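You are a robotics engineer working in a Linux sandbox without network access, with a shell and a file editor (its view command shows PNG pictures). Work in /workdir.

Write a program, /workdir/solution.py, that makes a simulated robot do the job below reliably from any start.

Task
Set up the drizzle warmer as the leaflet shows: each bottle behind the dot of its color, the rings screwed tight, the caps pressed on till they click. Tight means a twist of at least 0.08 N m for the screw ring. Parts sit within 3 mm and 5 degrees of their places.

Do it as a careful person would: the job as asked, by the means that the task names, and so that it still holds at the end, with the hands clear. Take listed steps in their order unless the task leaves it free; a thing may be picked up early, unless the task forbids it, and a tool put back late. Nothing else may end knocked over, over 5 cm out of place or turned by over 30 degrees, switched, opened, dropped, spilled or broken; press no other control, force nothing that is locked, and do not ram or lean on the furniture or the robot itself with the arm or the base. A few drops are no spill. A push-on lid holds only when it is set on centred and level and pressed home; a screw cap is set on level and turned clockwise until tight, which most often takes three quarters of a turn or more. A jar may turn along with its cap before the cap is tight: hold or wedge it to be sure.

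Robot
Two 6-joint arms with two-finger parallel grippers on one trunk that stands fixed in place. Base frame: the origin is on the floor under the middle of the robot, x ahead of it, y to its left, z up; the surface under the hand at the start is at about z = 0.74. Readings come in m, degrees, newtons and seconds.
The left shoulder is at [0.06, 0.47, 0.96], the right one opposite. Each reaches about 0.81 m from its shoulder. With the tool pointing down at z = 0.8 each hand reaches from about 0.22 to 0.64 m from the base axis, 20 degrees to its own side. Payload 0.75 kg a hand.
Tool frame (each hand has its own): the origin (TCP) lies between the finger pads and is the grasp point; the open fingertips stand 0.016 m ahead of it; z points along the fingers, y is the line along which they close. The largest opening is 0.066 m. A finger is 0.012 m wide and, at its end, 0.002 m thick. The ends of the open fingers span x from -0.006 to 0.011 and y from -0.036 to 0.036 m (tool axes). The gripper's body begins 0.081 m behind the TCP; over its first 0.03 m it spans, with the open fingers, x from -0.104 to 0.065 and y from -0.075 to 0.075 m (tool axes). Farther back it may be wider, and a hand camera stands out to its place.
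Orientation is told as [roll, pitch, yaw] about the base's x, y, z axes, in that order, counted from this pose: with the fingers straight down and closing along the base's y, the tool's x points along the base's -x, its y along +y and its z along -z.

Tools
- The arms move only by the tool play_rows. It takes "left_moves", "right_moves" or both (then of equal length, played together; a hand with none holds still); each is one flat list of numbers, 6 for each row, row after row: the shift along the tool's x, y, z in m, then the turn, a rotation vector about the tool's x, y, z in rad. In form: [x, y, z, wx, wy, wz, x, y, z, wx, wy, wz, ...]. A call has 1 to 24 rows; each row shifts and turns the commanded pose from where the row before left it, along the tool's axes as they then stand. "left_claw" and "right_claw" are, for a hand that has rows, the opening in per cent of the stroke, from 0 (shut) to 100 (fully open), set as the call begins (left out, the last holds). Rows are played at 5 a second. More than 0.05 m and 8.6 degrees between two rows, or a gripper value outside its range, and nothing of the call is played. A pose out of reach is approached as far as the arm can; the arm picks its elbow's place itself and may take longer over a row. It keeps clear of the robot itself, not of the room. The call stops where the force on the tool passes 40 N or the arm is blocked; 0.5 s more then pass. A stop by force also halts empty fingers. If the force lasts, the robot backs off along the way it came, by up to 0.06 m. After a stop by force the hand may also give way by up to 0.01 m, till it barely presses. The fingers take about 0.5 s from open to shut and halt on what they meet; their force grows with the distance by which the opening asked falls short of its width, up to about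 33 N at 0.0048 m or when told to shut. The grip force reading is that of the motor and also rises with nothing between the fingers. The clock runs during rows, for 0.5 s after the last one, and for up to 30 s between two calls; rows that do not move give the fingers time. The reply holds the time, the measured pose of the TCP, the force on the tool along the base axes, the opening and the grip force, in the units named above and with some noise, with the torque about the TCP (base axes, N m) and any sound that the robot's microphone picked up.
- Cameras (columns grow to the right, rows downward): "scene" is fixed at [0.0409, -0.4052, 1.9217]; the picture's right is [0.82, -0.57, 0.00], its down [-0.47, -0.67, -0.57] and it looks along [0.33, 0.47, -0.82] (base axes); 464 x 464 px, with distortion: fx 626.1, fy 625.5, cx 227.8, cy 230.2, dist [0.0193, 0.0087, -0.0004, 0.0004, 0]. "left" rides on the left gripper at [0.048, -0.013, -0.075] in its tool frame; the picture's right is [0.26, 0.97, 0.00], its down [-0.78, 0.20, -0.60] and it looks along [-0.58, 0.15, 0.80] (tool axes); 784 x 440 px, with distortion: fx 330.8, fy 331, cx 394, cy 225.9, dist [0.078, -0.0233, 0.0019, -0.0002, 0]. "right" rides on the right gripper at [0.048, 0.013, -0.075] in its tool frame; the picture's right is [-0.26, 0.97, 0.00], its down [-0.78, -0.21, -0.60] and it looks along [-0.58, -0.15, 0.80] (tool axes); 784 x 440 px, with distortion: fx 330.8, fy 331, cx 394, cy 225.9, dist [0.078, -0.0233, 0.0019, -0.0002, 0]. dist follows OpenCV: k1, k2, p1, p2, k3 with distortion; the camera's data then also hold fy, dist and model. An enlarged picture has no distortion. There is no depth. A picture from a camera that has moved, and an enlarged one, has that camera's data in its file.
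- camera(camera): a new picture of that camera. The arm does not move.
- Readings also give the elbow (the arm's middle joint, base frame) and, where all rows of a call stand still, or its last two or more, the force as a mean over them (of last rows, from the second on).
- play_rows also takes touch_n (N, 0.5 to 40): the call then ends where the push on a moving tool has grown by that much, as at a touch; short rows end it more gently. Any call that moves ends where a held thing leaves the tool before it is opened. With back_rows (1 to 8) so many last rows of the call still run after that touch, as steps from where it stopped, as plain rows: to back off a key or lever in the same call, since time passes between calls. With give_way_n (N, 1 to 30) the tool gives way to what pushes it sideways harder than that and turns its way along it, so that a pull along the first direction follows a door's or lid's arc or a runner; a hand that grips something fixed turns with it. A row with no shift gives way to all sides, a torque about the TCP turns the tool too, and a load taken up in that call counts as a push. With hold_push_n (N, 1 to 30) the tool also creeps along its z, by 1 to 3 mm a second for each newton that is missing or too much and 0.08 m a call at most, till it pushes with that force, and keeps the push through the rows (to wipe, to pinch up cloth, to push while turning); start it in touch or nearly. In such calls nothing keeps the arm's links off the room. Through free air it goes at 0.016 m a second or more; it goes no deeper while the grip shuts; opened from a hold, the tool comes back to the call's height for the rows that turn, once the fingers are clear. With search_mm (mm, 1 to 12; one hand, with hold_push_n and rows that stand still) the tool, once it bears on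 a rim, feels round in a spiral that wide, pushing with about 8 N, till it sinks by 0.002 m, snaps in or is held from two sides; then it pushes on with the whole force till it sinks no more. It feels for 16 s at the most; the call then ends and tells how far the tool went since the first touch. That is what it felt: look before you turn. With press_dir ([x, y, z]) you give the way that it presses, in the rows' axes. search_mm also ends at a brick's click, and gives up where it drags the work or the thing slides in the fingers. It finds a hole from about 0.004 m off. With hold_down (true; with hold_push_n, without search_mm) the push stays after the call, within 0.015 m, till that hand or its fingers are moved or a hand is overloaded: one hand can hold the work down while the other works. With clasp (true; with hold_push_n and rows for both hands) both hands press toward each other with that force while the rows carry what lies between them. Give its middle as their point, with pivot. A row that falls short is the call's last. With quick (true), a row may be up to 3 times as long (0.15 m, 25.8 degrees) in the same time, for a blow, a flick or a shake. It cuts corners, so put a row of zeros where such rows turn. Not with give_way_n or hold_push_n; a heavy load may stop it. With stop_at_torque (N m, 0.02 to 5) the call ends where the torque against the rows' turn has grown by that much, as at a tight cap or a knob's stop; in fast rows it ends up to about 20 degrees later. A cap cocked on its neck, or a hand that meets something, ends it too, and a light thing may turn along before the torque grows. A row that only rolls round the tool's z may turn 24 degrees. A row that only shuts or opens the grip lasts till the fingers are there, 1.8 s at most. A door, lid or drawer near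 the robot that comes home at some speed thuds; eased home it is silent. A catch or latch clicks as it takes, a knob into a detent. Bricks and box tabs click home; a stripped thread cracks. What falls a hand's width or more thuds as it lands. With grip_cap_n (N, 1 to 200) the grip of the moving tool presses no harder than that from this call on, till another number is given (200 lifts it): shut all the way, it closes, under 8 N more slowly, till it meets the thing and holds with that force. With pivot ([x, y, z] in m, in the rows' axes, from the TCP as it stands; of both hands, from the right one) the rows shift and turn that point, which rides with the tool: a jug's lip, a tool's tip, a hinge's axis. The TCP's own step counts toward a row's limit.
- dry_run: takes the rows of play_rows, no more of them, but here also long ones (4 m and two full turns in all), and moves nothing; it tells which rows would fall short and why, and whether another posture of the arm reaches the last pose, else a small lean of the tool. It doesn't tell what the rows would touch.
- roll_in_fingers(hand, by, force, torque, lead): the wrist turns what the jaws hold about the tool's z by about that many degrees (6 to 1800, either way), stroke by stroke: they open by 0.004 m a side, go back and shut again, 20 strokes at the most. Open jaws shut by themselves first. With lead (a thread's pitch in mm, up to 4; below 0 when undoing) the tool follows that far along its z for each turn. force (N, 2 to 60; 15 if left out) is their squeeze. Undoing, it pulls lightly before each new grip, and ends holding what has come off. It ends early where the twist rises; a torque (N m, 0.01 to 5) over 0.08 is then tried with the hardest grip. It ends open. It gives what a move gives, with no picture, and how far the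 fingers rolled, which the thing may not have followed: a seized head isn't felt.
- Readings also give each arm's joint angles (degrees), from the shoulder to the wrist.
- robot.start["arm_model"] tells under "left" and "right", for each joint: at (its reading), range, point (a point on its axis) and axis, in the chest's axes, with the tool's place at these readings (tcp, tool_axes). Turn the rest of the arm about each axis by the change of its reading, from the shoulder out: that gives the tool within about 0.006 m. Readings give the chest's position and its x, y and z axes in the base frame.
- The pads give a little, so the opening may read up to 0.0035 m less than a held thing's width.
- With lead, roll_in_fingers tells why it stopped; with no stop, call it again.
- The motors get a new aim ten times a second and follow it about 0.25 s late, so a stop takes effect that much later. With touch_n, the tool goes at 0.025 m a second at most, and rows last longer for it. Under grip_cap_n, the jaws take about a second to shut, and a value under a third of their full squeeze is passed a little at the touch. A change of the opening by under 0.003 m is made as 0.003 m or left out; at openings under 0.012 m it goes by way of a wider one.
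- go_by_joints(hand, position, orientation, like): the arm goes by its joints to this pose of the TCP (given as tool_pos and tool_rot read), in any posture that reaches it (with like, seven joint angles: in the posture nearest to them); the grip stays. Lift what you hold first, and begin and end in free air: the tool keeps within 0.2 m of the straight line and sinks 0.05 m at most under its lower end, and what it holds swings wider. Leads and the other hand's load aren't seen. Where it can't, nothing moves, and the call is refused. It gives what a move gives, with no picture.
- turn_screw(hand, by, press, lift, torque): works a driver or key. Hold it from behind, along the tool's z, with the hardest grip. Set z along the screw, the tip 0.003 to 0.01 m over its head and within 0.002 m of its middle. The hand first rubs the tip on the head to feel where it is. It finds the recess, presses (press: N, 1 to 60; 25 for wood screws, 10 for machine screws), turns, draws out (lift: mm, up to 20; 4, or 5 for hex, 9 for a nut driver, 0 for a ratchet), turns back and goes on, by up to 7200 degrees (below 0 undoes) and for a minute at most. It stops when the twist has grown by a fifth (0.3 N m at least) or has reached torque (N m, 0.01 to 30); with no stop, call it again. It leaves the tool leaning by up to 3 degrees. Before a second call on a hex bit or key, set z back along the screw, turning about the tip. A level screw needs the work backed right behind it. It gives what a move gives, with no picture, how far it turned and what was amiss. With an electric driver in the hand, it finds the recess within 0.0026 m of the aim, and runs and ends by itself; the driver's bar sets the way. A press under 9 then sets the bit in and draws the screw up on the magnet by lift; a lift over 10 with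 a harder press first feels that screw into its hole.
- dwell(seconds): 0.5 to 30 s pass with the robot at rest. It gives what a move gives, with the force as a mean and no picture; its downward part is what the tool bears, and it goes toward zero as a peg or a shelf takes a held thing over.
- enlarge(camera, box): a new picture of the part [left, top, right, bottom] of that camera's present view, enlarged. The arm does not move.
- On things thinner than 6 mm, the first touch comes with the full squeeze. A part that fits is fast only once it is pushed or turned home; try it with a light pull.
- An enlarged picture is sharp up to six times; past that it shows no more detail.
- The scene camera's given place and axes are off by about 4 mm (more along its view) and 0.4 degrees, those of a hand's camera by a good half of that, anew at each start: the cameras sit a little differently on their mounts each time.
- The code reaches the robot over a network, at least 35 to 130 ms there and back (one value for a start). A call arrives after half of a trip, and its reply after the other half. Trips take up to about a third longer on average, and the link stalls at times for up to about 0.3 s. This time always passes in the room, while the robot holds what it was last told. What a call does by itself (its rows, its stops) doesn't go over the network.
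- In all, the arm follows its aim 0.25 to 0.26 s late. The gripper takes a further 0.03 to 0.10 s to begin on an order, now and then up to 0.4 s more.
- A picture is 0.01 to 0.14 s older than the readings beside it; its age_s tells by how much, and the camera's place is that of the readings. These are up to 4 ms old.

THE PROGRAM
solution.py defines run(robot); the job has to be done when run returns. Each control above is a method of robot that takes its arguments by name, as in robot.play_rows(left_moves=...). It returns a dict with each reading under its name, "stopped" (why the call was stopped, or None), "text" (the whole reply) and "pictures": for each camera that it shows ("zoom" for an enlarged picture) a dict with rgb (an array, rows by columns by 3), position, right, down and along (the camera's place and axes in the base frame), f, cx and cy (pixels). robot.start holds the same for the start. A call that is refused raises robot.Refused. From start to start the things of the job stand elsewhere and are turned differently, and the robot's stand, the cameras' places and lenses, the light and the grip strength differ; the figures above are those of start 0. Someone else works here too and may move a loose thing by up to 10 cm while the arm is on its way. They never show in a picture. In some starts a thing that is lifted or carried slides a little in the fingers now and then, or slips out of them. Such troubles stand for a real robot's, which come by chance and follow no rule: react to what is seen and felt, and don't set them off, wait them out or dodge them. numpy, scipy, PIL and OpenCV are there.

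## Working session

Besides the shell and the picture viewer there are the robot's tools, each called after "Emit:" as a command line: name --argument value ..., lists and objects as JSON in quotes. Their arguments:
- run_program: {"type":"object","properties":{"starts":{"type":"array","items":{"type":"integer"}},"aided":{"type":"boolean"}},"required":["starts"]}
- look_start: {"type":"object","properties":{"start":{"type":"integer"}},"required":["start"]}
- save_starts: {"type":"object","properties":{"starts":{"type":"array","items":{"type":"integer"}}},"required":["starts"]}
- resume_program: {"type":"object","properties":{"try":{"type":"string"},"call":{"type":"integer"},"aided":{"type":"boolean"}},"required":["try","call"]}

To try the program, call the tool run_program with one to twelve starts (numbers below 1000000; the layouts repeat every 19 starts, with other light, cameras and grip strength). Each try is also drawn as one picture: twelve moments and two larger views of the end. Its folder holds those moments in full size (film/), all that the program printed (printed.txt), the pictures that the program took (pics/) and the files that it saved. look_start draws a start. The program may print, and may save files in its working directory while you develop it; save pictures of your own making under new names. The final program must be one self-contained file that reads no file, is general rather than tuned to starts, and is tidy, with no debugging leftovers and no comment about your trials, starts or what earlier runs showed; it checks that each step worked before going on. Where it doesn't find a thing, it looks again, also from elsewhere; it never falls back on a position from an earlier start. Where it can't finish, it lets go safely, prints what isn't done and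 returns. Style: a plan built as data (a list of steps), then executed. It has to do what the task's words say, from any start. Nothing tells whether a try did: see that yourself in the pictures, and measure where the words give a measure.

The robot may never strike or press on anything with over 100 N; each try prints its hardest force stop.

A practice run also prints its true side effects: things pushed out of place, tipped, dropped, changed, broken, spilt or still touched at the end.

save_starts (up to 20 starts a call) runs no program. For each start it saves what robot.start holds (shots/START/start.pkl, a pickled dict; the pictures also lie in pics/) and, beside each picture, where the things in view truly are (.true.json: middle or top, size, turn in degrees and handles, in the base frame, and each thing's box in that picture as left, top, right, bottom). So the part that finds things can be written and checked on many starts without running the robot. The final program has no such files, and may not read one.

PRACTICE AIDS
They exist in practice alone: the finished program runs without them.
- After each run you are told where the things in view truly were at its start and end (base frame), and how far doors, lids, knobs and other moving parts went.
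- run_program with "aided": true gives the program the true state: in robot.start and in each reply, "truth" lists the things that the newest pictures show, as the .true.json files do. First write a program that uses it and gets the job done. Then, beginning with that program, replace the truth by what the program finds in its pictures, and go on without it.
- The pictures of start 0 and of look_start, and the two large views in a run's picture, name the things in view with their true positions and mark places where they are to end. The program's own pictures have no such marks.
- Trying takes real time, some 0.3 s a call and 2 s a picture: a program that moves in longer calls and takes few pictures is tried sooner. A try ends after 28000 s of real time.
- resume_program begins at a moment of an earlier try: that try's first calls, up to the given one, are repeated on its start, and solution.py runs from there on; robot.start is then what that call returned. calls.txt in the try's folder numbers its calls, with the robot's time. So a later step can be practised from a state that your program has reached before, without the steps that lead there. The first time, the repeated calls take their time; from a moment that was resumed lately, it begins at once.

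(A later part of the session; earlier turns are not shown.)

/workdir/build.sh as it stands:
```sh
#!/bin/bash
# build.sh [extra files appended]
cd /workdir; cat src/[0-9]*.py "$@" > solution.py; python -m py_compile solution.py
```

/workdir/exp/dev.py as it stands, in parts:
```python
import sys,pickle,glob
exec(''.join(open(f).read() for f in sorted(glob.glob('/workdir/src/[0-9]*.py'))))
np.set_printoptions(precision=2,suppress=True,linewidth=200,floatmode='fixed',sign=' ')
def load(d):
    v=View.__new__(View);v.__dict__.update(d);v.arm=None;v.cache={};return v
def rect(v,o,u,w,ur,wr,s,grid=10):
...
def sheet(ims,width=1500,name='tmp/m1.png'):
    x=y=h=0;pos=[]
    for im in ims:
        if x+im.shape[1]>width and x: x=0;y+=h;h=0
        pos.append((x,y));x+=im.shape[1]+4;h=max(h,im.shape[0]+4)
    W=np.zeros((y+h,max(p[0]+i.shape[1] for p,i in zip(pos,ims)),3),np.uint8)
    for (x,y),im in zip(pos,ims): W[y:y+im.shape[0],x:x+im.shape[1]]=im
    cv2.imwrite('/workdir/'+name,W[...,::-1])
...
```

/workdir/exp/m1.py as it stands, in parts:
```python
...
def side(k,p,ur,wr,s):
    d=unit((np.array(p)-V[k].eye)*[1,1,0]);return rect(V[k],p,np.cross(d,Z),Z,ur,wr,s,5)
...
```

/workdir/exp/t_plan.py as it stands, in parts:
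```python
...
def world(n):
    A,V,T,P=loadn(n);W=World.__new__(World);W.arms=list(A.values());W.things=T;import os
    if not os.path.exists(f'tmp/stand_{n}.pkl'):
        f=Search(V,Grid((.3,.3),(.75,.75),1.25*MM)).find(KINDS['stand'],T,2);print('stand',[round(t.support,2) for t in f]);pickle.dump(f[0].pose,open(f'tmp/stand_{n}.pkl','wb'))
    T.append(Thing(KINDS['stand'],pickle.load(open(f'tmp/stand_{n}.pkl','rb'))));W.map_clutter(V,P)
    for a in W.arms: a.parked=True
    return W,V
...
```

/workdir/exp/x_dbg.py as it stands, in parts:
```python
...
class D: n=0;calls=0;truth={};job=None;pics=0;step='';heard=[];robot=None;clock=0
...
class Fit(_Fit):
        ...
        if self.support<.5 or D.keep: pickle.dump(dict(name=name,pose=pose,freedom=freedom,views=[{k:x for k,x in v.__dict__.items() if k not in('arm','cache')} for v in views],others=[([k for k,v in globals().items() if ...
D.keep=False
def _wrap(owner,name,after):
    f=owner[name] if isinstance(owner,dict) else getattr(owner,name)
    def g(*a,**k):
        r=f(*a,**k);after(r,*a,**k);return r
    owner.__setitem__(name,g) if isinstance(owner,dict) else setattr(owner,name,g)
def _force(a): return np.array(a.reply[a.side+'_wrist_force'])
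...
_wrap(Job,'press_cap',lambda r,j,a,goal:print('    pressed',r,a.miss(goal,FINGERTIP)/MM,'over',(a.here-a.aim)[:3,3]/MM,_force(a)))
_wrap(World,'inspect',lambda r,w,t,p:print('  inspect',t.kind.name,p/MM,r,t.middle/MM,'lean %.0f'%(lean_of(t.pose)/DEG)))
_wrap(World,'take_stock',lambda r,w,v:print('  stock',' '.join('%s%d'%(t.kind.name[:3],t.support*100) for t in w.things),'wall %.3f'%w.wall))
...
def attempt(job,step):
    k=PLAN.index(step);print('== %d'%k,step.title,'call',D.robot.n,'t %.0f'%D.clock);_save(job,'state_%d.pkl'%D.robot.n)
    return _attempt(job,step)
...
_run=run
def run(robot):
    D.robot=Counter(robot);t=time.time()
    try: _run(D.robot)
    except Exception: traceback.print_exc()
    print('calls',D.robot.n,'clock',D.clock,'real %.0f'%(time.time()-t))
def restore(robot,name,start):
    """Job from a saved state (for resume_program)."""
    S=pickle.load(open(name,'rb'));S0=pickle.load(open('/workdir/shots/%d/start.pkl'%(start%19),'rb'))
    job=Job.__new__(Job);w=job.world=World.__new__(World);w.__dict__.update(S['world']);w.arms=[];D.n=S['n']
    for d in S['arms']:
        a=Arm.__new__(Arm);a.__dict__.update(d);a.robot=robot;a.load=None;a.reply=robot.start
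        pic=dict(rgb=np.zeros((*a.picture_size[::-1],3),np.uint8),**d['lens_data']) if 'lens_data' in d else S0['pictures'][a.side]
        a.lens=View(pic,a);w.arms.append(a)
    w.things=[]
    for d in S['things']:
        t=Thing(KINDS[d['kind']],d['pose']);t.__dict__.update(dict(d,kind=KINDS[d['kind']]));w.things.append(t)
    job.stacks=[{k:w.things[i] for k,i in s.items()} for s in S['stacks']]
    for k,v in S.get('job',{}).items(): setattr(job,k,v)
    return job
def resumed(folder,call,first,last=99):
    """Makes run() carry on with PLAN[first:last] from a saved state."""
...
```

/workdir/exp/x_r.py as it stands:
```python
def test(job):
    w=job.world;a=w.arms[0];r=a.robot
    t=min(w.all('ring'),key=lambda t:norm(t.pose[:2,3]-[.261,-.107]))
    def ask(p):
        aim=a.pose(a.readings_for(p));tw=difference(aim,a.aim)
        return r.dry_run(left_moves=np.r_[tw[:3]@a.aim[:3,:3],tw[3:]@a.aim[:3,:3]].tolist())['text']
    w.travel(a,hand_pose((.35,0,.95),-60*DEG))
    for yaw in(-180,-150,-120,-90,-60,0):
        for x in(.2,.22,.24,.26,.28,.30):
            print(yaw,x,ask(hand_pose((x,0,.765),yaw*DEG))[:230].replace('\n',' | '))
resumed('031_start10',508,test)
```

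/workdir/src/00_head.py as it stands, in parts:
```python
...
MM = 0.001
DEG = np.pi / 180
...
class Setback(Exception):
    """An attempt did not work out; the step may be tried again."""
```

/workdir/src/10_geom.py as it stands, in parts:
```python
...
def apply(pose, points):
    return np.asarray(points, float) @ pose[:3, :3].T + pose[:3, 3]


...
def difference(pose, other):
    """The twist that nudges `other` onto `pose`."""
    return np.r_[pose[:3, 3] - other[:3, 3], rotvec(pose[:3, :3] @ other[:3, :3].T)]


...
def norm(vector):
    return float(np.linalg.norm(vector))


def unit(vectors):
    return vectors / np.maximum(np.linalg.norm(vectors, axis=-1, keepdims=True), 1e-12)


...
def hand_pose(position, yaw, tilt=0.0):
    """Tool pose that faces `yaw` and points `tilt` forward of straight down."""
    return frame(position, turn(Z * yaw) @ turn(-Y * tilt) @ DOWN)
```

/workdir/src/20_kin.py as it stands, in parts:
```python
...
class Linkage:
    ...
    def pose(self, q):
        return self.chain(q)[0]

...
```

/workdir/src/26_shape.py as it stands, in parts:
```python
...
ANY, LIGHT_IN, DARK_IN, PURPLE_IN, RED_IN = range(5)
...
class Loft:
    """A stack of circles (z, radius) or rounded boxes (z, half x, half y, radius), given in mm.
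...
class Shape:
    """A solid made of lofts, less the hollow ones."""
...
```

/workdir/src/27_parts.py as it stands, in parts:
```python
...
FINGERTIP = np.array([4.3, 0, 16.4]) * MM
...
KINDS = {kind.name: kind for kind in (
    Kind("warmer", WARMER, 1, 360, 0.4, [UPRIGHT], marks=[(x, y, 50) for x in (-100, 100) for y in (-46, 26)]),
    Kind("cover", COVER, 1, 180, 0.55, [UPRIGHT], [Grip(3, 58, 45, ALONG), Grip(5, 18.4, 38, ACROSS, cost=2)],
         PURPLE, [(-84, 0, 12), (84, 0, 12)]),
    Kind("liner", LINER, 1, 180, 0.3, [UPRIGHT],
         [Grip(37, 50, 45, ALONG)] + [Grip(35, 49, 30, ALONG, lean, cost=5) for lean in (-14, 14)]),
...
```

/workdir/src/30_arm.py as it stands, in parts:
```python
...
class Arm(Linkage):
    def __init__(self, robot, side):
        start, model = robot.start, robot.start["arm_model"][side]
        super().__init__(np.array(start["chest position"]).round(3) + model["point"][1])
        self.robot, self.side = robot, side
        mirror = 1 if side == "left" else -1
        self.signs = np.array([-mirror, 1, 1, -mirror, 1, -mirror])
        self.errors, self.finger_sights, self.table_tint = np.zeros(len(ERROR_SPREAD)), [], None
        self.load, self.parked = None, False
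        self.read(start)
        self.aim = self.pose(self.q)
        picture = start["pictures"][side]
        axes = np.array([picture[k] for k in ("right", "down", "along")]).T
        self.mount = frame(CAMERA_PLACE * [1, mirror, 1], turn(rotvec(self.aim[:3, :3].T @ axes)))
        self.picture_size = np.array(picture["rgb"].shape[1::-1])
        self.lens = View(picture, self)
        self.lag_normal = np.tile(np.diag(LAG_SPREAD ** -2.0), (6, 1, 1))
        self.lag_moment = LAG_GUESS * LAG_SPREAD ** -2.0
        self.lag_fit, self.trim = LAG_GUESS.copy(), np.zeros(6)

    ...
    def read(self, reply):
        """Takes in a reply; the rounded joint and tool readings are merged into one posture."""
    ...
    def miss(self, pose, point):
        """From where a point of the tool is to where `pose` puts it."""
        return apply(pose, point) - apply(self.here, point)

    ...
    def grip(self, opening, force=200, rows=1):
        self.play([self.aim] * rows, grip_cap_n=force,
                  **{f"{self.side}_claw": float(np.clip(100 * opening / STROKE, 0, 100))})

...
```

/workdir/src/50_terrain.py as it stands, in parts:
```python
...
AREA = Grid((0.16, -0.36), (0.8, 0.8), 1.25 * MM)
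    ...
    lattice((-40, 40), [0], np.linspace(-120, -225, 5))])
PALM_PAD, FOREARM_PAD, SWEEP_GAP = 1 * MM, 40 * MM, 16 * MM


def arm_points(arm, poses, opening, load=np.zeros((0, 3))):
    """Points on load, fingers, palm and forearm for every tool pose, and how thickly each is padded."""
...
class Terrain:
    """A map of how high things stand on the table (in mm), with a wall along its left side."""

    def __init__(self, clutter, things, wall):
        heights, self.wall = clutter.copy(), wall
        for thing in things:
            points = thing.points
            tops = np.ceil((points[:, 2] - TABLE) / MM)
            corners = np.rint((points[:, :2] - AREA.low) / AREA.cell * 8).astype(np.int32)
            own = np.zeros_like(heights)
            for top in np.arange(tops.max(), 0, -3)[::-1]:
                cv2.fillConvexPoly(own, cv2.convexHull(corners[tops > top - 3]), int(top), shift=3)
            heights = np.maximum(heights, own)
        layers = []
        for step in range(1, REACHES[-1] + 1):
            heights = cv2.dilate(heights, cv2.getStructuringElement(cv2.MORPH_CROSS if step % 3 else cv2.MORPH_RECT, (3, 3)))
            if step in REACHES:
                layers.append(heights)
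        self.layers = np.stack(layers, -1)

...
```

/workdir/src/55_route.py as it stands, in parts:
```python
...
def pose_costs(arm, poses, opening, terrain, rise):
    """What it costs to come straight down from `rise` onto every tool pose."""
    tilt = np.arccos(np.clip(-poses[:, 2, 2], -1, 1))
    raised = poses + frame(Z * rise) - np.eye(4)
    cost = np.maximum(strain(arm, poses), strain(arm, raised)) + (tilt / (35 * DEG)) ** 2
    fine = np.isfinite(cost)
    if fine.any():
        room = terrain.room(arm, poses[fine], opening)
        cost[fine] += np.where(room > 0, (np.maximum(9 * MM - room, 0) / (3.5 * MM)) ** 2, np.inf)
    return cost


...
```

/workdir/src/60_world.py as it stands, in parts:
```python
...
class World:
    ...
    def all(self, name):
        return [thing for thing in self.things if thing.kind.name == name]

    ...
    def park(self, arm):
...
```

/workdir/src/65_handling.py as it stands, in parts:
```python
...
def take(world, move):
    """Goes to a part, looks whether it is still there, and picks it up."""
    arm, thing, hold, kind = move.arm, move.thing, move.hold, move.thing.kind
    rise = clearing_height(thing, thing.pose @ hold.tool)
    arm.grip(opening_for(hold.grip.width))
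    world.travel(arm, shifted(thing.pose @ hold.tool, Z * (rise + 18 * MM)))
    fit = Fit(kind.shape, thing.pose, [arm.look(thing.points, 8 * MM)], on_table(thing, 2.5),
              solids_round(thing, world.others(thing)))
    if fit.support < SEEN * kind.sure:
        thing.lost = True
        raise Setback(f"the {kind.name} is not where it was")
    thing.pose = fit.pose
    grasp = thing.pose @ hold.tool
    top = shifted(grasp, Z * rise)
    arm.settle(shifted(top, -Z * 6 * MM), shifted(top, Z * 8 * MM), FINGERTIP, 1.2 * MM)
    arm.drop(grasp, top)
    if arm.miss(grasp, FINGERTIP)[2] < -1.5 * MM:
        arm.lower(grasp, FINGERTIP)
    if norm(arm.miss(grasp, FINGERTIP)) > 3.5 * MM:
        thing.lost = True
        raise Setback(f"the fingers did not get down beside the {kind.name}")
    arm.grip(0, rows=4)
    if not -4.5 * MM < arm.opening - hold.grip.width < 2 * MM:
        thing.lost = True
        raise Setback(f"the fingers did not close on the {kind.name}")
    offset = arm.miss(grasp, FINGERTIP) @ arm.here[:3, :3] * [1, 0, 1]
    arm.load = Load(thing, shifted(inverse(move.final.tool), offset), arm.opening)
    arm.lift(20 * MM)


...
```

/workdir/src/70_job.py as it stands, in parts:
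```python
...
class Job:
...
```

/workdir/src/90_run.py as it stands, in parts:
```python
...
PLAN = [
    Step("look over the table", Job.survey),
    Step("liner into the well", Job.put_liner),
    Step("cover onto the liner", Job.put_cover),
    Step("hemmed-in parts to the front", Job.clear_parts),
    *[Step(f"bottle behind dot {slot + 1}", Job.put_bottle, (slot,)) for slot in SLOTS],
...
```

View /workdir/tmp/m1.png

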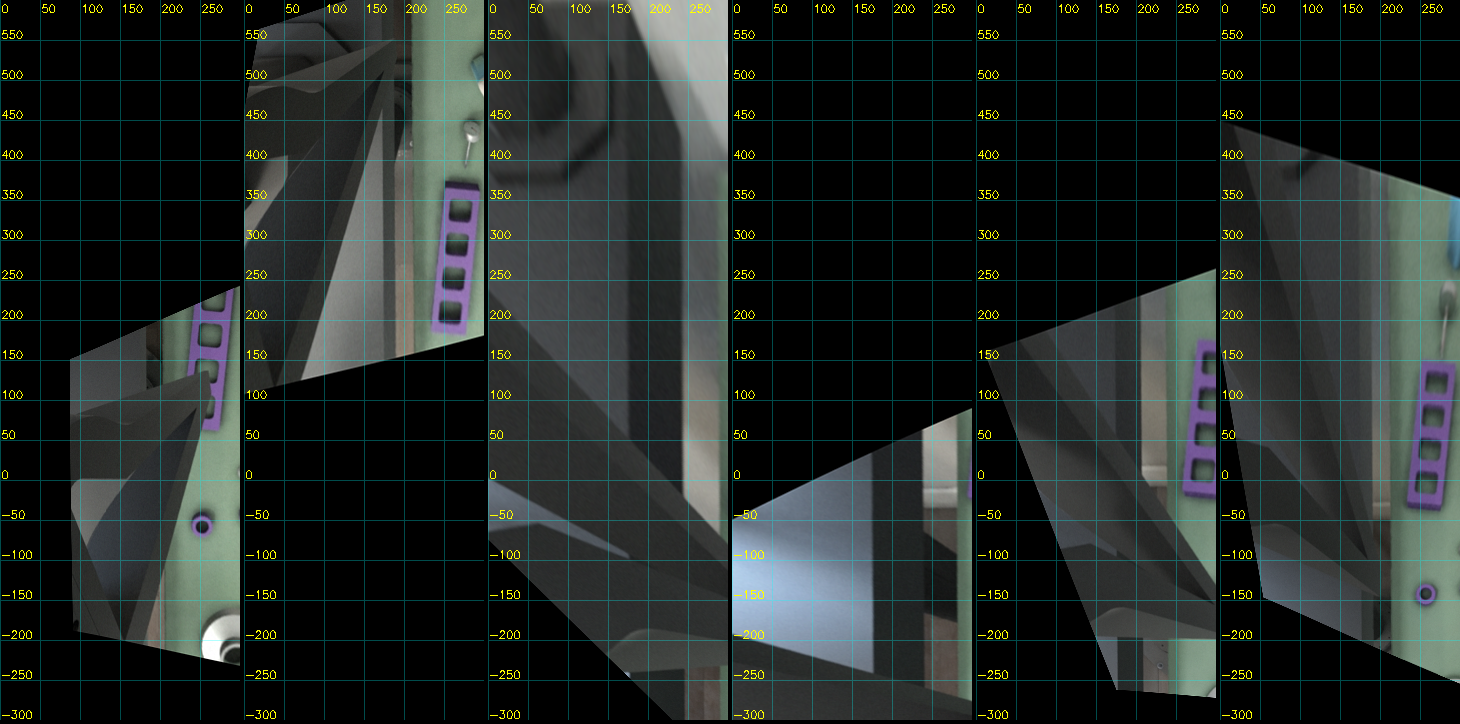

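Emit:
resume_program --try "031_start10" --call 508

```text
start 10: the program ran to its end; ended at 539 s after 37 calls; force stops 0; side effects: none; picture: runs/032_start10/film.png
truly, at the start (base frame, m): drizzle warmer middle [0.506, 0.204, 0.765], turned -97.0 degrees; warmer liner middle [0.385, 0.156, 0.763], turned -91.0 degrees; warmer cover middle [0.272, 0.163, 0.746], turned -96.0 degrees; pink candy bottle middle [0.394, 0.387, 0.795], turned -83.0 degrees; piping nozzle middle [0.543, 0.015, 0.756], turned -164.0 degrees; white candy bottle middle [0.385, 0.326, 0.795], turned -104.0 degrees; piping nozzle middle [0.464, -0.212, 0.756], turned -166.0 degrees; chocolate bottle middle [0.476, 0.496, 0.795], turned -85.0 degrees; piping nozzle middle [0.331, -0.027, 0.756], turned 95.0 degrees; blue candy bottle middle [0.322, 0.479, 0.795], turned 30.0 degrees; piping nozzle middle [0.395, -0.033, 0.756], turned 66.0 degrees; candy thermometer middle [0.295, 0.345, 0.749], turned 170.0 degrees; screw ring middle [0.261, -0.107, 0.747], turned -89.0 degrees; tip cap middle [0.397, -0.222, 0.749], turned -99.0 degrees; screw ring middle [0.337, -0.095, 0.747], turned -96.0 degrees; tip cap middle [0.414, -0.106, 0.749], turned -102.0 degrees
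truly, at the end (base frame, m): drizzle warmer middle [0.506, 0.205, 0.765], turned -97.0 degrees; warmer liner middle [0.52, 0.202, 0.779], turned -97.0 degrees; warmer cover middle [0.52, 0.201, 0.8], turned -97.0 degrees; pink candy bottle middle [0.53, 0.285, 0.815], turned -97.0 degrees; piping nozzle middle [0.51, 0.117, 0.878], turned -96.0 degrees; white candy bottle middle [0.523, 0.23, 0.815], turned -97.0 degrees; piping nozzle middle [0.517, 0.173, 0.878], turned -134.0 degrees; chocolate bottle middle [0.517, 0.174, 0.815], turned -97.0 degrees; piping nozzle middle [0.53, 0.285, 0.878], turned 135.0 degrees; blue candy bottle middle [0.51, 0.118, 0.815], turned -10.0 degrees; piping nozzle middle [0.523, 0.23, 0.878], turned 90.0 degrees; candy thermometer middle [0.295, 0.345, 0.749], turned 170.0 degrees; screw ring middle [0.261, -0.107, 0.747], turned -89.0 degrees; tip cap middle [0.397, -0.222, 0.749], turned -99.0 degrees; tip cap middle [0.414, -0.106, 0.749], turned -102.0 degrees; tip cap middle [0.343, -0.159, 0.749], turned -81.0 degrees
ith the tool turned by [8.0, 13.0, 0.0] degrees about the 
-120 0.24 left hand would fall short: row 1 (row 1: the arm would meet the robot's body; short by 0.006 m and 2.0 degrees; no clear posture reaches the last pose from here; it does with the tool turned by [8.0, 13.0, 0.0] degrees about the 
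-120 0.26 every row is in reach
-120 0.28 every row is in reach
-120 0.3 every row is in reach
-90 0.2 left hand would fall short: row 1 (row 1: the arm would meet the robot's body; short by 0.041 m and 5.0 degrees; no clear posture reaches the last pose from here)
-90 0.22 left hand would fall short: row 1 (row 1: the arm would meet the robot's body; short by 0.011 m and 1.0 degrees; no clear posture reaches the last pose from here; it does with the tool turned by [1.0, 15.0, 0.0] degrees about the 
-90 0.24 left hand would fall short: row 1 (row 1: the arm would meet the robot's body; short by 0.007 m and 1.0 degrees; no clear posture reaches the last pose from here; it does with the tool turned by [1.0, 15.0, 0.0] degrees about the 
-90 0.26 every row is in reach
-90 0.28 every row is in reach
-90 0.3 every row is in reach
-60 0.2 left hand would fall short: row 1 (row 1: the arm would meet the robot's body; short by 0.046 m and 0.0 degrees; no clear posture reaches the last pose from here)
-60 0.22 left hand would fall short: row 1 (row 1: the arm would meet the robot's body; short by 0.023 m and 0.0 degrees; no clear posture reaches the last pose from here; it does with the tool turned by [-7.0, 13.0, 0.0] degrees about the
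-60 0.24 left hand would fall short: row 1 (row 1: the arm would meet the robot's body; short by 0.007 m and 0.0 degrees; no clear posture reaches the last pose from here; it does with the tool turned by [-7.0, 13.0, 0.0] degrees about the
-60 0.26 every row is in reach
-60 0.28 every row is in reach
-60 0.3 every row is in reach
0 0.2 left hand would fall short: row 1 (row 1: the arm would meet the robot's body; short by 0.024 m and 6.0 degrees; no clear posture reaches the last pose from here; it does with the tool turned by [1.0, 15.0, 0.0] degrees about the 
0 0.22 left hand would fall short: row 1 (row 1: the arm would meet the robot's body; short by 0.009 m and 2.0 degrees; no clear posture reaches the last pose from here; it does with the tool turned by [-10.0, 11.0, 0.0] degrees about th
0 0.24 every row is in reach
0 0.26 every row is in reach
0 0.28 every row is in reach
0 0.3 every row is in reach
calls 545 clock 536.9 real 5
```

```bash
cd /workdir && cut -c1-110 runs/032_start10/printed.txt | head -14
python - <<'E'
exec(open('exp/dev.py').read())
S=pickle.load(open('runs/031_start10/state_508.pkl','rb'))
a=Arm.__new__(Arm);a.__dict__.update(S['arms'][0])
for yaw in(-180,-150,-120,-90,-60,0):
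  out=[]
  for x in(.2,.22,.24,.26,.28,.30):
    p=hand_pose((x,0,.765),yaw*DEG);P,pad=arm_points(a,p[None],.066);P=P[0]
    g=np.hypot(np.maximum(P[:,0]-.18,0),np.maximum(P[:,2]-.833,0))+np.minimum(np.maximum(P[:,0]-.18,P[:,2]-.833),0)-pad
    out.append(g.min()/MM)
  print(yaw,np.array(out))
t=min([t for t in S['things'] if t['kind']=='ring'],key=lambda t:norm(t['pose'][:2,3]-[.261,-.107]))
k=KINDS['ring']
for h in k.holds:
    if abs(h.pitch/DEG-15)<1 and h.grip is k.holds[0].grip and 200<h.facing/DEG<340:
        p=t['pose']@h.tool;P,pad=arm_points(a,p[None],.045);P=P[0]
        g=np.hypot(np.maximum(P[:,0]-.18,0),np.maximum(P[:,2]-.833,0))-pad;print(round(h.facing/DEG),round(g.min()/MM),end='; ')
E
```

```text
-180 0.2 left hand would fall short: row 1 (row 1: the arm would meet the robot's body; short by 0.023 m and 1
-180 0.22 every row is in reach
-180 0.24 every row is in reach
-180 0.26 every row is in reach
-180 0.28 every row is in reach
-180 0.3 every row is in reach
-150 0.2 left hand would fall short: row 1 (row 1: the arm would meet the robot's body; short by 0.042 m and 1
-150 0.22 left hand would fall short: row 1 (row 1: the arm would meet the robot's body; short by 0.012 m and 
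-150 0.24 every row is in reach
-150 0.26 every row is in reach
-150 0.28 every row is in reach
-150 0.3 every row is in reach
-120 0.2 left hand would fall short: row 1 (row 1: the arm would meet the robot's body; short by 0.044 m and 1
-120 0.22 left hand would fall short: row 1 (row 1: the arm would meet the robot's body; short by 0.019 m and 
-180 [-7.04  8.85 26.00 26.00 26.00 26.00]
-150 [-25.54 -11.26   3.00  12.75  26.00  26.00]
-120 [-33.76 -21.00  -7.22   3.00  14.73  34.44]
-90 [-32.78 -21.00  -2.00   3.00  19.40  39.20]
-60 [-34.61 -21.00  -7.69   3.00  16.19  35.94]
0 [-8.00 -1.00 -1.00 11.00 31.00 51.00]
202 39; 210 30; 218 23; 225 16; 232 11; 240 8; 248 6; 255 5; 262 2; 270 0; 278 -1; 285 -1; 292 -1; 300 -1; 308 -1; 315 -1; 322 -1; 330 -1; 338 -1; 
```

```bash
cd /workdir && cat src/45_map.py | sed -n 1,45p && python - <<'E'
import re
def sub(f,a,b,n=1):
    s=open('/workdir/src/'+f).read();assert s.count(a)>=1,(f,a);open('/workdir/src/'+f,'w').write(s.replace(a,b) if n==0 else s.replace(a,b,n))
open('/workdir/exp/ed.py','w').write('''def sub(f,a,b):
    import glob
    f=glob.glob('/workdir/src/%s*'%f)[0] if '/' not in f else '/workdir/'+f
    s=open(f).read();assert s.count(a)==1,(f,s.count(a),a);open(f,'w').write(s.replace(a,b))
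def cut(f,a,b,new):
    """replace from the start of a up to (not including) b"""
    import glob
    f=glob.glob('/workdir/src/%s*'%f)[0] if '/' not in f else '/workdir/'+f
    s=open(f).read();assert s.count(a)==1,(f,s.count(a),a);i=s.index(a);j=s.index(b,i+1) if b else len(s);open(f,'w').write(s[:i]+new+s[j:])
''')
exec(open('/workdir/exp/ed.py').read())
sub('50','PALM_PAD, FOREARM_PAD, SWEEP_GAP = 1 * MM, 40 * MM, 16 * MM\n','PALM_PAD, FOREARM_PAD, SWEEP_GAP = 1 * MM, 40 * MM, 16 * MM\nTRUNK_FRONT, TRUNK_HEIGHT = 0.186, 98\n')
sub('50','''        heights, self.wall = clutter.copy(), wall
''','''        heights, self.wall = clutter.copy(), wall
        heights[AREA.floor[..., 0] < TRUNK_FRONT] = TRUNK_HEIGHT
''')
sub('50','"""A map of how high things stand on the table (in mm), with a wall along its left side."""','"""A map of how high things stand (in mm), from the robot\'s trunk to the wall on its left."""')
sub('30','self.load, self.parked = None, False','self.load, self.parked, self.shunned = None, False, []')
sub('55','''    fine = np.isfinite(cost)
    if fine.any():
        room''','''    for failed in arm.shunned:
        cost += 8 * np.exp(-((poses - failed) ** 2 * [3, 3, 3, 1000]).sum((1, 2)))
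    fine = np.isfinite(cost)
    if fine.any():
        room''')
sub('55','"""What it costs to come straight down from `rise` onto every tool pose."""','"""What it costs to come straight down from `rise` onto every tool pose; near a failed one, more."""')
sub('65','''    if norm(arm.miss(grasp, FINGERTIP)) > 3.5 * MM:
        thing.lost = True
        raise Setback(f"the fingers did not get down beside the {kind.name}")
    arm.grip(0, rows=4)
    if not -4.5 * MM < arm.opening - hold.grip.width < 2 * MM:
        thing.lost = True
        raise Setback(f"the fingers did not close on the {kind.name}")
''','''    arrived = norm(arm.miss(grasp, FINGERTIP)) < 3.5 * MM
    if arrived:
        arm.grip(0, rows=4)
    if not -4.5 * MM < arm.opening - hold.grip.width < 2 * MM:
        thing.lost = True
        arm.shunned.append(grasp)
        raise Setback(f"the fingers did not {'close on' if arrived else 'get down beside'} the {kind.name}")
''')
cut('90','def run(robot):',None,'''def work_off(job, plan):
    """Like steps may wait for each other, but the next sort waits for them all. Returns what is undone."""
    undone = list(plan)
    for _, steps in itertools.groupby(plan, key=lambda step: step.action):
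        steps = list(steps)
        for step in steps * ATTEMPTS:
            if step in undone and attempt(job, step):
                undone.remove(step)
        if any(step in undone for step in steps):
            break
    return undone


def run(robot):
    job = Job(robot)
    undone = work_off(job, PLAN)
    for arm in job.world.arms:
        job.world.park(arm)
    print("Not done: " + "; ".join(step.title for step in undone) if undone else "The warmer is set up.")
''')
sub('exp/x_dbg.py',"a.robot=robot;a.load=None;","a.robot=robot;a.load=None;a.shunned=d.get('shunned',[]);")
sub('exp/x_dbg.py',"""            return r
        return g""","""            if r.get('truth'): D.truth=r['truth']
            if s.n>D.limit: raise KeyError('call limit')
            return r
        return g""")
sub('exp/x_dbg.py',"D.keep=False","""D.keep=False;D.limit=2600
def truths(p,r=.02):
    for t in D.truth or []:
        m=t.get('middle')
        if m is not None and norm(np.array(m[:2])-p[:2])<r: print('      TRUE',{k:v for k,v in t.items() if k not in('size','handles','box')})""")
sub('exp/x_dbg.py',"_wrap(World,'inspect'","_wrap(Job,'height_of',lambda r,j,a,t,slot:truths(t.middle))\n_wrap(World,'inspect'")
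E
cat > exp/x_r.py <<'E'
ATTEMPTS=1;D.keep=True
resumed('031_start10',508,12,14)
E
./build.sh exp/x_dbg.py exp/x_r.py
```

```text
# ---------------------------------------------------------------------------------------------
# Maps of the table, pieced together from many views
# ---------------------------------------------------------------------------------------------

TINT_AXES = unit(np.array([[-1, 2, -1], [1, 0, -1.0]]))


class Grid:
    """Square cells over a patch of the table; rows run along y, columns along x."""

    def __init__(self, low, high, cell):
        self.low, self.cell = np.array(low[:2], float), cell
        self.size = np.ceil((np.array(high[:2]) - self.low) / (8 * cell)).astype(int) * 8
        self.shape = tuple(self.size[::-1])
        self.floor = self.points(TABLE)

    def points(self, height, stride=1):
        x, y = (low + (np.arange(0, n, stride) + (stride - 1) / 2) * self.cell for low, n in zip(self.low, self.size))
        return np.stack(np.broadcast_arrays(x, y[:, None], height), -1)

    def cells(self, points):
        """Row and column of points, clipped to the grid."""
        index = np.clip(np.rint((points[..., :2] - self.low) / self.cell).astype(int), 0, self.size - 1)
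        return index[..., 1], index[..., 0]

    def under(self, thing, margin):
        """Mask of the cells that a thing covers."""
        reach = thing.kind.shape.radius + thing.kind.shape.height / 2 + margin
        (top, bottom), (left, right) = self.cells(thing.middle + np.array([[-reach], [reach]]))
        mask, window = np.zeros(self.shape, bool), np.s_[top:bottom + 1, left:right + 1]
        mask[window] = thing.covers(self.floor[window], margin)
        return mask

    def grown(self, mask, margin):
        """A mask grown by a margin, or shrunk by a negative one."""
        if margin < 0:
            return ~self.grown(~mask, -margin)
        return cv2.distanceTransform((~mask).astype(np.uint8), cv2.DIST_L2, 5) * self.cell <= margin

    def warp(self, view, image, height):
        """An image of the view laid on a level plane, and how well the view sees each cell."""
        coarse = self.points(height, 4)
        away = view.eye - coarse
        span = np.linalg.norm(away, axis=-1)
        weight = np.clip(3 * away[..., 2] / span - 1.5, 0, 1) * np.minimum(view.focal[0] / span / 1000, 2) ** 2
```

Emit:
resume_program --try "031_start10" --call 508 --aided true

```text
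start 10: the program ran to its end; ended at 737 s after 115 calls; force stops 0; side effects: none; picture: runs/033_start10/film.png
truly, at the start (base frame, m): drizzle warmer middle [0.506, 0.204, 0.765], turned -97.0 degrees; warmer liner middle [0.385, 0.156, 0.763], turned -91.0 degrees; warmer cover middle [0.272, 0.163, 0.746], turned -96.0 degrees; pink candy bottle middle [0.394, 0.387, 0.795], turned -83.0 degrees; piping nozzle middle [0.543, 0.015, 0.756], turned -164.0 degrees; white candy bottle middle [0.385, 0.326, 0.795], turned -104.0 degrees; piping nozzle middle [0.464, -0.212, 0.756], turned -166.0 degrees; chocolate bottle middle [0.476, 0.496, 0.795], turned -85.0 degrees; piping nozzle middle [0.331, -0.027, 0.756], turned 95.0 degrees; blue candy bottle middle [0.322, 0.479, 0.795], turned 30.0 degrees; piping nozzle middle [0.395, -0.033, 0.756], turned 66.0 degrees; candy thermometer middle [0.295, 0.345, 0.749], turned 170.0 degrees; screw ring middle [0.261, -0.107, 0.747], turned -89.0 degrees; tip cap middle [0.397, -0.222, 0.749], turned -99.0 degrees; screw ring middle [0.337, -0.095, 0.747], turned -96.0 degrees; tip cap middle [0.414, -0.106, 0.749], turned -102.0 degrees
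truly, at the end (base frame, m): drizzle warmer middle [0.506, 0.205, 0.765], turned -97.0 degrees; warmer liner middle [0.519, 0.203, 0.779], turned -97.0 degrees; warmer cover middle [0.519, 0.202, 0.8], turned -97.0 degrees; pink candy bottle middle [0.529, 0.286, 0.815], turned -97.0 degrees; piping nozzle middle [0.509, 0.119, 0.878], turned -95.0 degrees; white candy bottle middle [0.523, 0.231, 0.815], turned -95.0 degrees; piping nozzle middle [0.516, 0.174, 0.878], turned -133.0 degrees; chocolate bottle middle [0.515, 0.174, 0.815], turned -97.0 degrees; piping nozzle middle [0.529, 0.285, 0.878], turned 135.0 degrees; blue candy bottle middle [0.508, 0.119, 0.815], turned -9.0 degrees; piping nozzle middle [0.522, 0.231, 0.878], turned 91.0 degrees; screw ring middle [0.261, -0.107, 0.747], turned -89.0 degrees; tip cap middle [0.397, -0.222, 0.749], turned -99.0 degrees; tip cap middle [0.414, -0.106, 0.749], turned -102.0 degrees; tip cap middle [0.343, -0.159, 0.749], turned -81.0 degrees; screw ring middle [0.523, 0.231, 0.86], turned -102.0 degrees
== 12 ring screwed tight on bottle 1 call 508 t 0
  take ring left [337.4 -94.3 747.0] lean 0 pitch 15  cost 2.0 -> seat call 0
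    f42 take ring sup 0.56 sh 1.00 d [-0.5  0.9  0.3] [ 0.0  0.0  0.0]
ring screwed tight on bottle 1: the fingers did not get down beside the ring
== 13 ring screwed tight on bottle 2 call 521 t 548
    find ring [(0.59, 0)]
  inspect ring [336.8 -93.4 747.2] True [337.3 -94.3 747.2] lean 0
  take ring left [449.4 -38.4 747.0] lean 0 pitch 22  cost 2.6 -> seat call 19
    f43 take ring sup 0.54 sh 1.00 d [-0.7  0.9  0.2] [ 0.0  0.0  0.0]
    took 31.9 off [ 0.7  0.0 -0.1]
    f44 check_hold ring sup 0.65 sh 0.85 d [ 0.6  0.1  0.3] [-0.5 -1.4 -0.0]
    f45 sight_top nozzle sup 0.66 sh 0.66 d [ 0.3 -0.0  0.1] [ 0.0  0.0  0.0]
    set_on [ -0.0   1.0 -27.9] F [ 1.0  0.6  4.4]
    lower miss [-2.8  1.0 -1.9] F [ 5.6 -2.5  9.5]
    f46 sight_top spout sup 0.68 sh 0.68 d [-0.4 -0.0  0.1] [ 0.0  0.0  0.0]
    turn 3 tq 0.03 yaw -69 [ 0.8 -1.5  4.5] [ 4.3 -3.2  3.5]
    turn 3 tq 0.04 yaw -55 [ 1.4 -1.6  5.2] [ 2.2 -1.8  1.2]
    turn 15s tq 0.04 yaw -129 [ 1.0 -2.1  4.8] [-0.3  0.2  0.7]
    turn 15s tq 0.06 yaw 156 [ 2.0 -1.2  5.0] [-8.0  4.4  0.7]
    turn 15s tq 0.04 yaw 81 [ 1.2 -2.0  5.2] [-0.7 -0.1  2.4]
    turn 15s tq 0.02 yaw 6 [ 1.6 -1.2  5.7] [ 0.4 -0.5  0.4]
    turn 60 tq 0.04 yaw -55 [ 0.9 -0.8  4.1] [ 0.3  0.0 -1.8]
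    turn 15s tq 0.05 yaw -129 [ 0.8 -0.8  4.1] [ 5.6 -3.3  0.7]
    turn 15s tq 0.03 yaw 156 [ 1.3 -0.7  4.3] [ 4.4 -2.0  0.0]
    turn 15s tq 0.03 yaw 81 [ 1.4 -0.8  4.5] [ 6.0 -2.1  0.2]
    turn 15s tq 0.00 yaw 6 [ 1.6 -1.1  4.4] [-5.4  2.1 -0.1]
    turn 60 tq 0.02 yaw -55 [ 1.5 -1.3  4.3] [ 6.2 -3.1  0.0]
    turn 15s tq 0.06 yaw -129 [ 1.2 -1.7  2.8] [-4.7  2.9  0.1]
    turn 15s tq 0.00 yaw 156 [ 1.1 -1.2  2.8] [ 5.8 -3.0  1.0]
    turn 15s tq 0.00 yaw 81 [ 1.4 -0.8  3.3] [ 2.8 -1.5 -0.1]
    turn 15s tq 0.01 yaw 6 [ 1.6 -1.0  3.7] [ 3.9 -1.8 -0.1]
    turn 60 tq 0.03 yaw -55 [ 2.2 -1.2  3.7] [ 6.2 -4.0 -0.7]
    turn 15s tq 0.02 yaw -129 [ 0.9 -0.4  1.3] [-10.1   5.1  -3.5]
    turn 15s tq 0.03 yaw 156 [ 1.0 -0.1  1.6] [ 3.6 -1.5 -0.5]
    turn 15s tq 0.25 yaw 82 [ 1.6 -1.4  2.5] [ 2.1  0.0 -1.5]
    turn 1 tq 0.00 yaw 92 [ 0.0 -0.4  1.0] [-1.7  1.9 -2.0]
    f47 height_of ring sup 0.51 sh 0.83 d [-0.0  1.2  0.7] [-1.4  0.4  0.0]
calls 623 clock 736.5 real 294
```

```bash
cd /workdir && cat > exp/sh.py <<'E'
import sys,glob
exec(open('/workdir/exp/dev.py').read())
run=glob.glob('/workdir/runs/%s*'%sys.argv[1])[0];ims=[]
for n in sys.argv[2:]:
    for f in sorted(glob.glob(run+'/f%03d_*.jpg'%int(n))): ims.append(cv2.resize(cv2.imread(f)[...,::-1],None,fx=.75,fy=.75,interpolation=cv2.INTER_AREA))
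sheet(ims,1780)
E
python exp/sh.py 033 42 43 44 45 46 47; sed -n 508,525p runs/033_start10/calls.txt | tr '\n' ';'
```

```text
508 535.6 s enlarge;509 536.8 s play_rows;510 538.1 s go_by_joints;511 539.3 s play_rows;512 539.4 s enlarge;513 540.2 s go_by_joints;514 541.0 s go_by_joints;515 541.8 s go_by_joints;516 542.6 s go_by_joints;517 543.4 s go_by_joints;518 544.2 s go_by_joints;519 545.0 s go_by_joints;520 546.0 s play_rows;521 547.6 s play_rows;522 550.5 s play_rows;523 553.0 s go_by_joints;524 555.5 s go_by_joints;525 556.9 s play_rows;
```

View /workdir/tmp/m1.png

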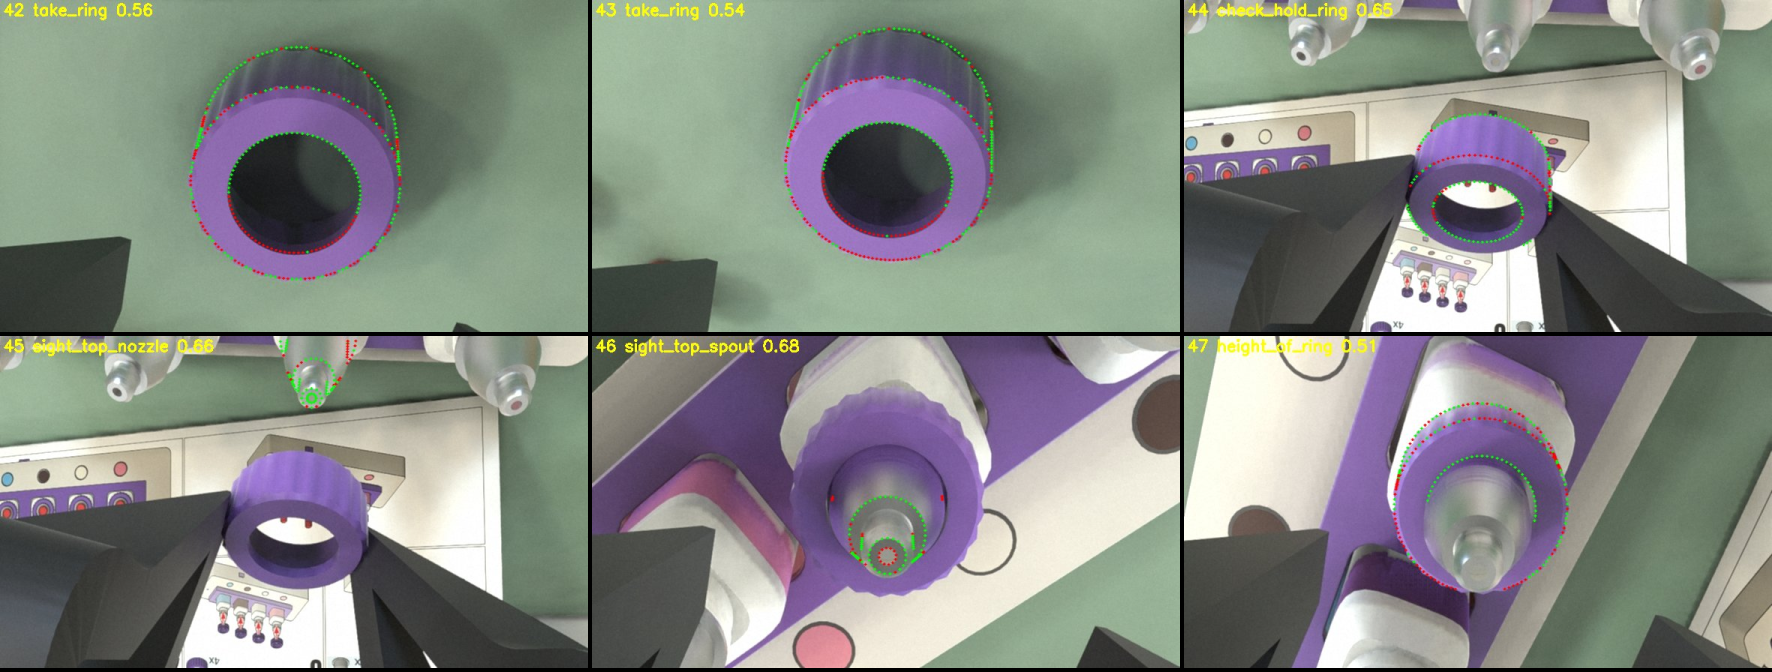

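```bash
cd /workdir && cat > exp/refit.py <<'E'
exec(open('/workdir/exp/dev.py').read())
def case(run,n):
    d=pickle.load(open(glob.glob('/workdir/runs/%s*/f%03d.pkl'%(run,n))[0],'rb'));d['views']=[load(v) for v in d['views']];d['others']=[(globals()[k],p) for k,p in d['others']];return d
def refit(d,shape=None,**k): return Fit(shape or globals()[d['name'].upper()],k.get('pose',d['pose']),d['views'],k.get('freedom',d['freedom']),d['others'],k.get('coarse',True))
E
python - <<'E'
exec(open('exp/refit.py').read())
C=[case('033',n) for n in (42,43,44,47)]
def mk(R=16.4,h=13,r=10.3,top=14,Rt=15.6,rims={0: ANY, 1: PURPLE_IN}):
    return Shape(Loft([(0,R),(h,R),(top,Rt)],rims=rims,limbs={0:ANY}),Loft([(0,13),(11.3,13),(11.4,r),(top,r)],hollow=True,rims={3:ANY}))
for k in [{},dict(r=10.0),dict(r=10.15),dict(r=10.0,R=16.2),dict(r=10.0,R=16.25,h=12.7),dict(r=10.0,R=16.25,h=13.2),dict(r=10.1,R=16.25,top=14.3),dict(r=10.1,R=16.25,top=13.7),dict(r=10.1,R=16.25,rims={0:ANY,1:ANY})]:
    F=[refit(d,mk(**k)) for d in C];print(k,np.array([f.support for f in F]),[(difference(f.pose,d['pose'])[:3]/MM).round(1) for f,d in zip(F,C)])
E
grep -n "height_of" runs/031_start10/printed.txt; python exp/sh.py 031 $(grep "height_of" runs/031_start10/printed.txt | sed -E 's/ *f([0-9]+).*/\1/')
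```

```text
{} [ 0.56  0.54  0.65  0.51] [array([-0.50,  0.90,  0.30]), array([-0.70,  0.90,  0.20]), array([ 0.60,  0.10,  0.30]), array([-0.00,  1.20,  0.70])]
{'r': 10.0} [ 0.47  0.48  0.56  0.42] [array([-0.70,  0.90,  0.00]), array([-0.90,  1.00,  0.10]), array([ 0.80,  0.00,  0.50]), array([ 0.10,  1.00, -0.10])]
{'r': 10.15} [ 0.50  0.50  0.61  0.51] [array([-0.60,  0.90,  0.00]), array([-0.70,  1.00,  0.00]), array([ 0.70,  0.10,  0.40]), array([-0.10,  1.20,  1.00])]
{'r': 10.0, 'R': 16.2} [ 0.45  0.46  0.56  0.40] [array([-0.80,  0.90,  0.10]), array([-0.80,  1.10,  0.10]), array([ 0.20,  0.20,  0.90]), array([-0.30,  1.40,  0.70])]
{'r': 10.0, 'R': 16.25, 'h': 12.7} [ 0.48  0.49  0.57  0.41] [array([-0.80,  0.90,  0.00]), array([-0.90,  1.00,  0.00]), array([ 0.30,  0.10,  0.80]), array([-0.20,  1.50,  1.60])]
{'r': 10.0, 'R': 16.25, 'h': 13.2} [ 0.46  0.48  0.50  0.46] [array([-0.80,  0.90,  0.10]), array([-0.80,  1.10,  0.10]), array([ 0.30,  0.20,  0.40]), array([-0.20,  1.50,  1.40])]
{'r': 10.1, 'R': 16.25, 'top': 14.3} [ 0.49  0.51  0.52  0.48] [array([-0.70,  1.00, -0.00]), array([-0.90,  1.10,  0.00]), array([ 0.10,  0.20,  0.60]), array([-0.20,  1.50,  1.60])]
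{'r': 10.1, 'R': 16.25, 'top': 13.7} [ 0.49  0.49  0.57  0.45] [array([-0.50,  0.90,  0.10]), array([-0.70,  0.90,  0.20]), array([ 0.30,  0.10,  0.60]), array([-0.20,  1.40,  1.40])]
{'r': 10.1, 'R': 16.25, 'rims': {0: 0, 1: 0}} [ 0.54  0.59  0.67  0.53] [array([-0.70,  0.80,  0.10]), array([-0.90,  0.50,  0.20]), array([ 0.40,  0.20,  0.70]), array([-0.20, -0.30, -2.10])]
63:    f23 height_of nozzle sup 0.82 sh 1.00 d [-0.7  0.0  2.6] [ 0.0 -0.6  0.0]
71:    f27 height_of nozzle sup 0.84 sh 1.00 d [-0.8  0.3  2.7] [-0.3 -0.8 -0.0]
83:    f33 height_of nozzle sup 0.80 sh 1.00 d [ 0.1  0.1  2.9] [-0.1 -0.4 -0.0]
100:    f41 height_of nozzle sup 0.81 sh 1.00 d [-1.0  0.2  3.2] [-0.2 -0.6 -0.0]
```

View /workdir/tmp/m1.png

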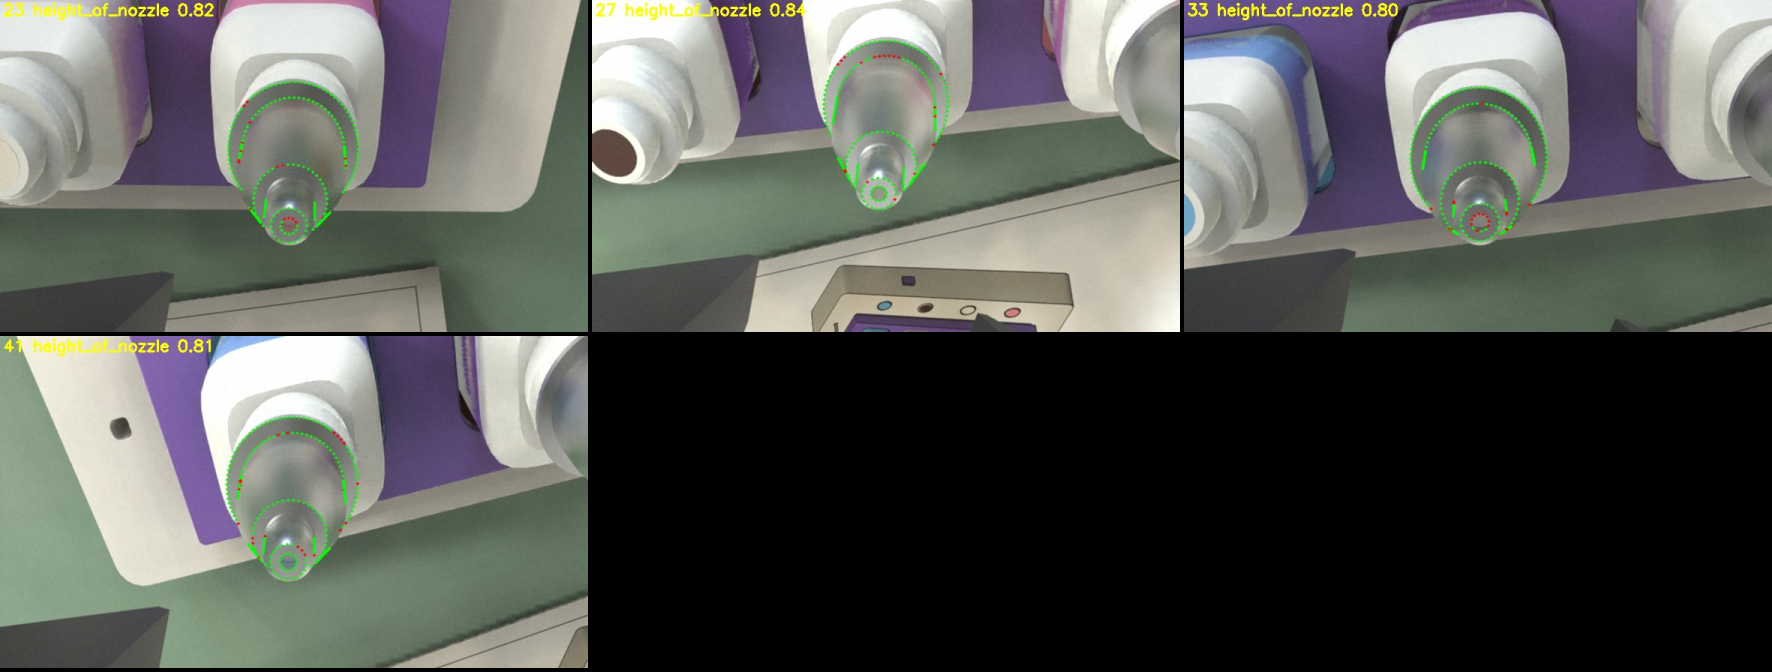

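```bash
cd /workdir && python - <<'E'
exec(open('exp/refit.py').read())
C=[case('033',n) for n in (42,43,44,47)]+[case('031',n) for n in (48,55) if glob.glob('runs/031*/f%03d.pkl'%n)]
def mk(R=16.4,h=13,r=10.3,top=14,Rt=15.6,rims={0: ANY, 1: PURPLE_IN}):
    return Shape(Loft([(0,R),(h,R),(top,Rt)],rims=rims,limbs={0:ANY}),Loft([(0,13),(11.3,13),(11.4,r),(top,r)],hollow=True,rims={3:ANY}))
A={0:ANY,1:ANY}
for k in [dict(r=10.5),dict(r=10.6),dict(r=10.5,R=16.55),dict(r=10.5,rims=A),dict(r=10.5,R=16.25,rims=A),dict(r=10.5,R=16.55,rims=A),dict(r=10.5,h=12.6,rims=A),dict(r=10.5,h=13.3,rims=A),dict(r=10.5,top=14.3,rims=A),dict(r=10.5,top=13.7,h=12.7,rims=A)]:
    F=[refit(d,mk(**k)) for d in C];print(k,np.array([f.support for f in F]),np.array([difference(f.pose,d['pose'])[2]/MM for f,d in zip(F,C)]))
d=C[0];f=refit(d,mk(r=10.5));v=d['views'][0];p=f.pose[:3,3]
d=C[2];f2=refit(d,mk(r=10.5));v2=d['views'][0];P=f2.pose;e=unit((v2.eye-P[:3,3])@P[:3,:3]*[1,1,0])
sheet([rect(v,p+Z*.014,X,Y,(-20,20),(-20,20),16,5),rect(v2,apply(P,Z*.014),P[:3,0],P[:3,1],(-20,20),(-20,20),16,5)])
E
```

```text
{'r': 10.5} [ 0.67  0.70  0.67  0.49] [ 0.11  0.19  0.15  0.18]
{'r': 10.6} [ 0.63  0.67  0.66  0.55] [ 0.06 -0.06  0.07  1.22]
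{'r': 10.5, 'R': 16.55} [ 0.72  0.74  0.71  0.57] [ 0.06  0.09 -0.13  0.81]
{'r': 10.5, 'rims': {0: 0, 1: 0}} [ 0.71  0.76  0.77  0.62] [ 0.09  0.19  0.14  0.61]
{'r': 10.5, 'R': 16.25, 'rims': {0: 0, 1: 0}} [ 0.68  0.69  0.72  0.58] [ 0.06  0.22  0.40  1.23]
{'r': 10.5, 'R': 16.55, 'rims': {0: 0, 1: 0}} [ 0.76  0.79  0.79  0.65] [ 0.05  0.05 -0.14  0.32]
{'r': 10.5, 'h': 12.6, 'rims': {0: 0, 1: 0}} [ 0.69  0.74  0.74  0.62] [ 0.11  0.17  0.11  1.20]
{'r': 10.5, 'h': 13.3, 'rims': {0: 0, 1: 0}} [ 0.70  0.73  0.76  0.61] [ 0.13  0.11  0.04  0.34]
{'r': 10.5, 'top': 14.3, 'rims': {0: 0, 1: 0}} [ 0.70  0.75  0.72  0.61] [-0.01 -0.01 -0.53  0.56]
{'r': 10.5, 'top': 13.7, 'h': 12.7, 'rims': {0: 0, 1: 0}} [ 0.71  0.76  0.80  0.62] [ 0.16  0.29  0.77  0.89]
```

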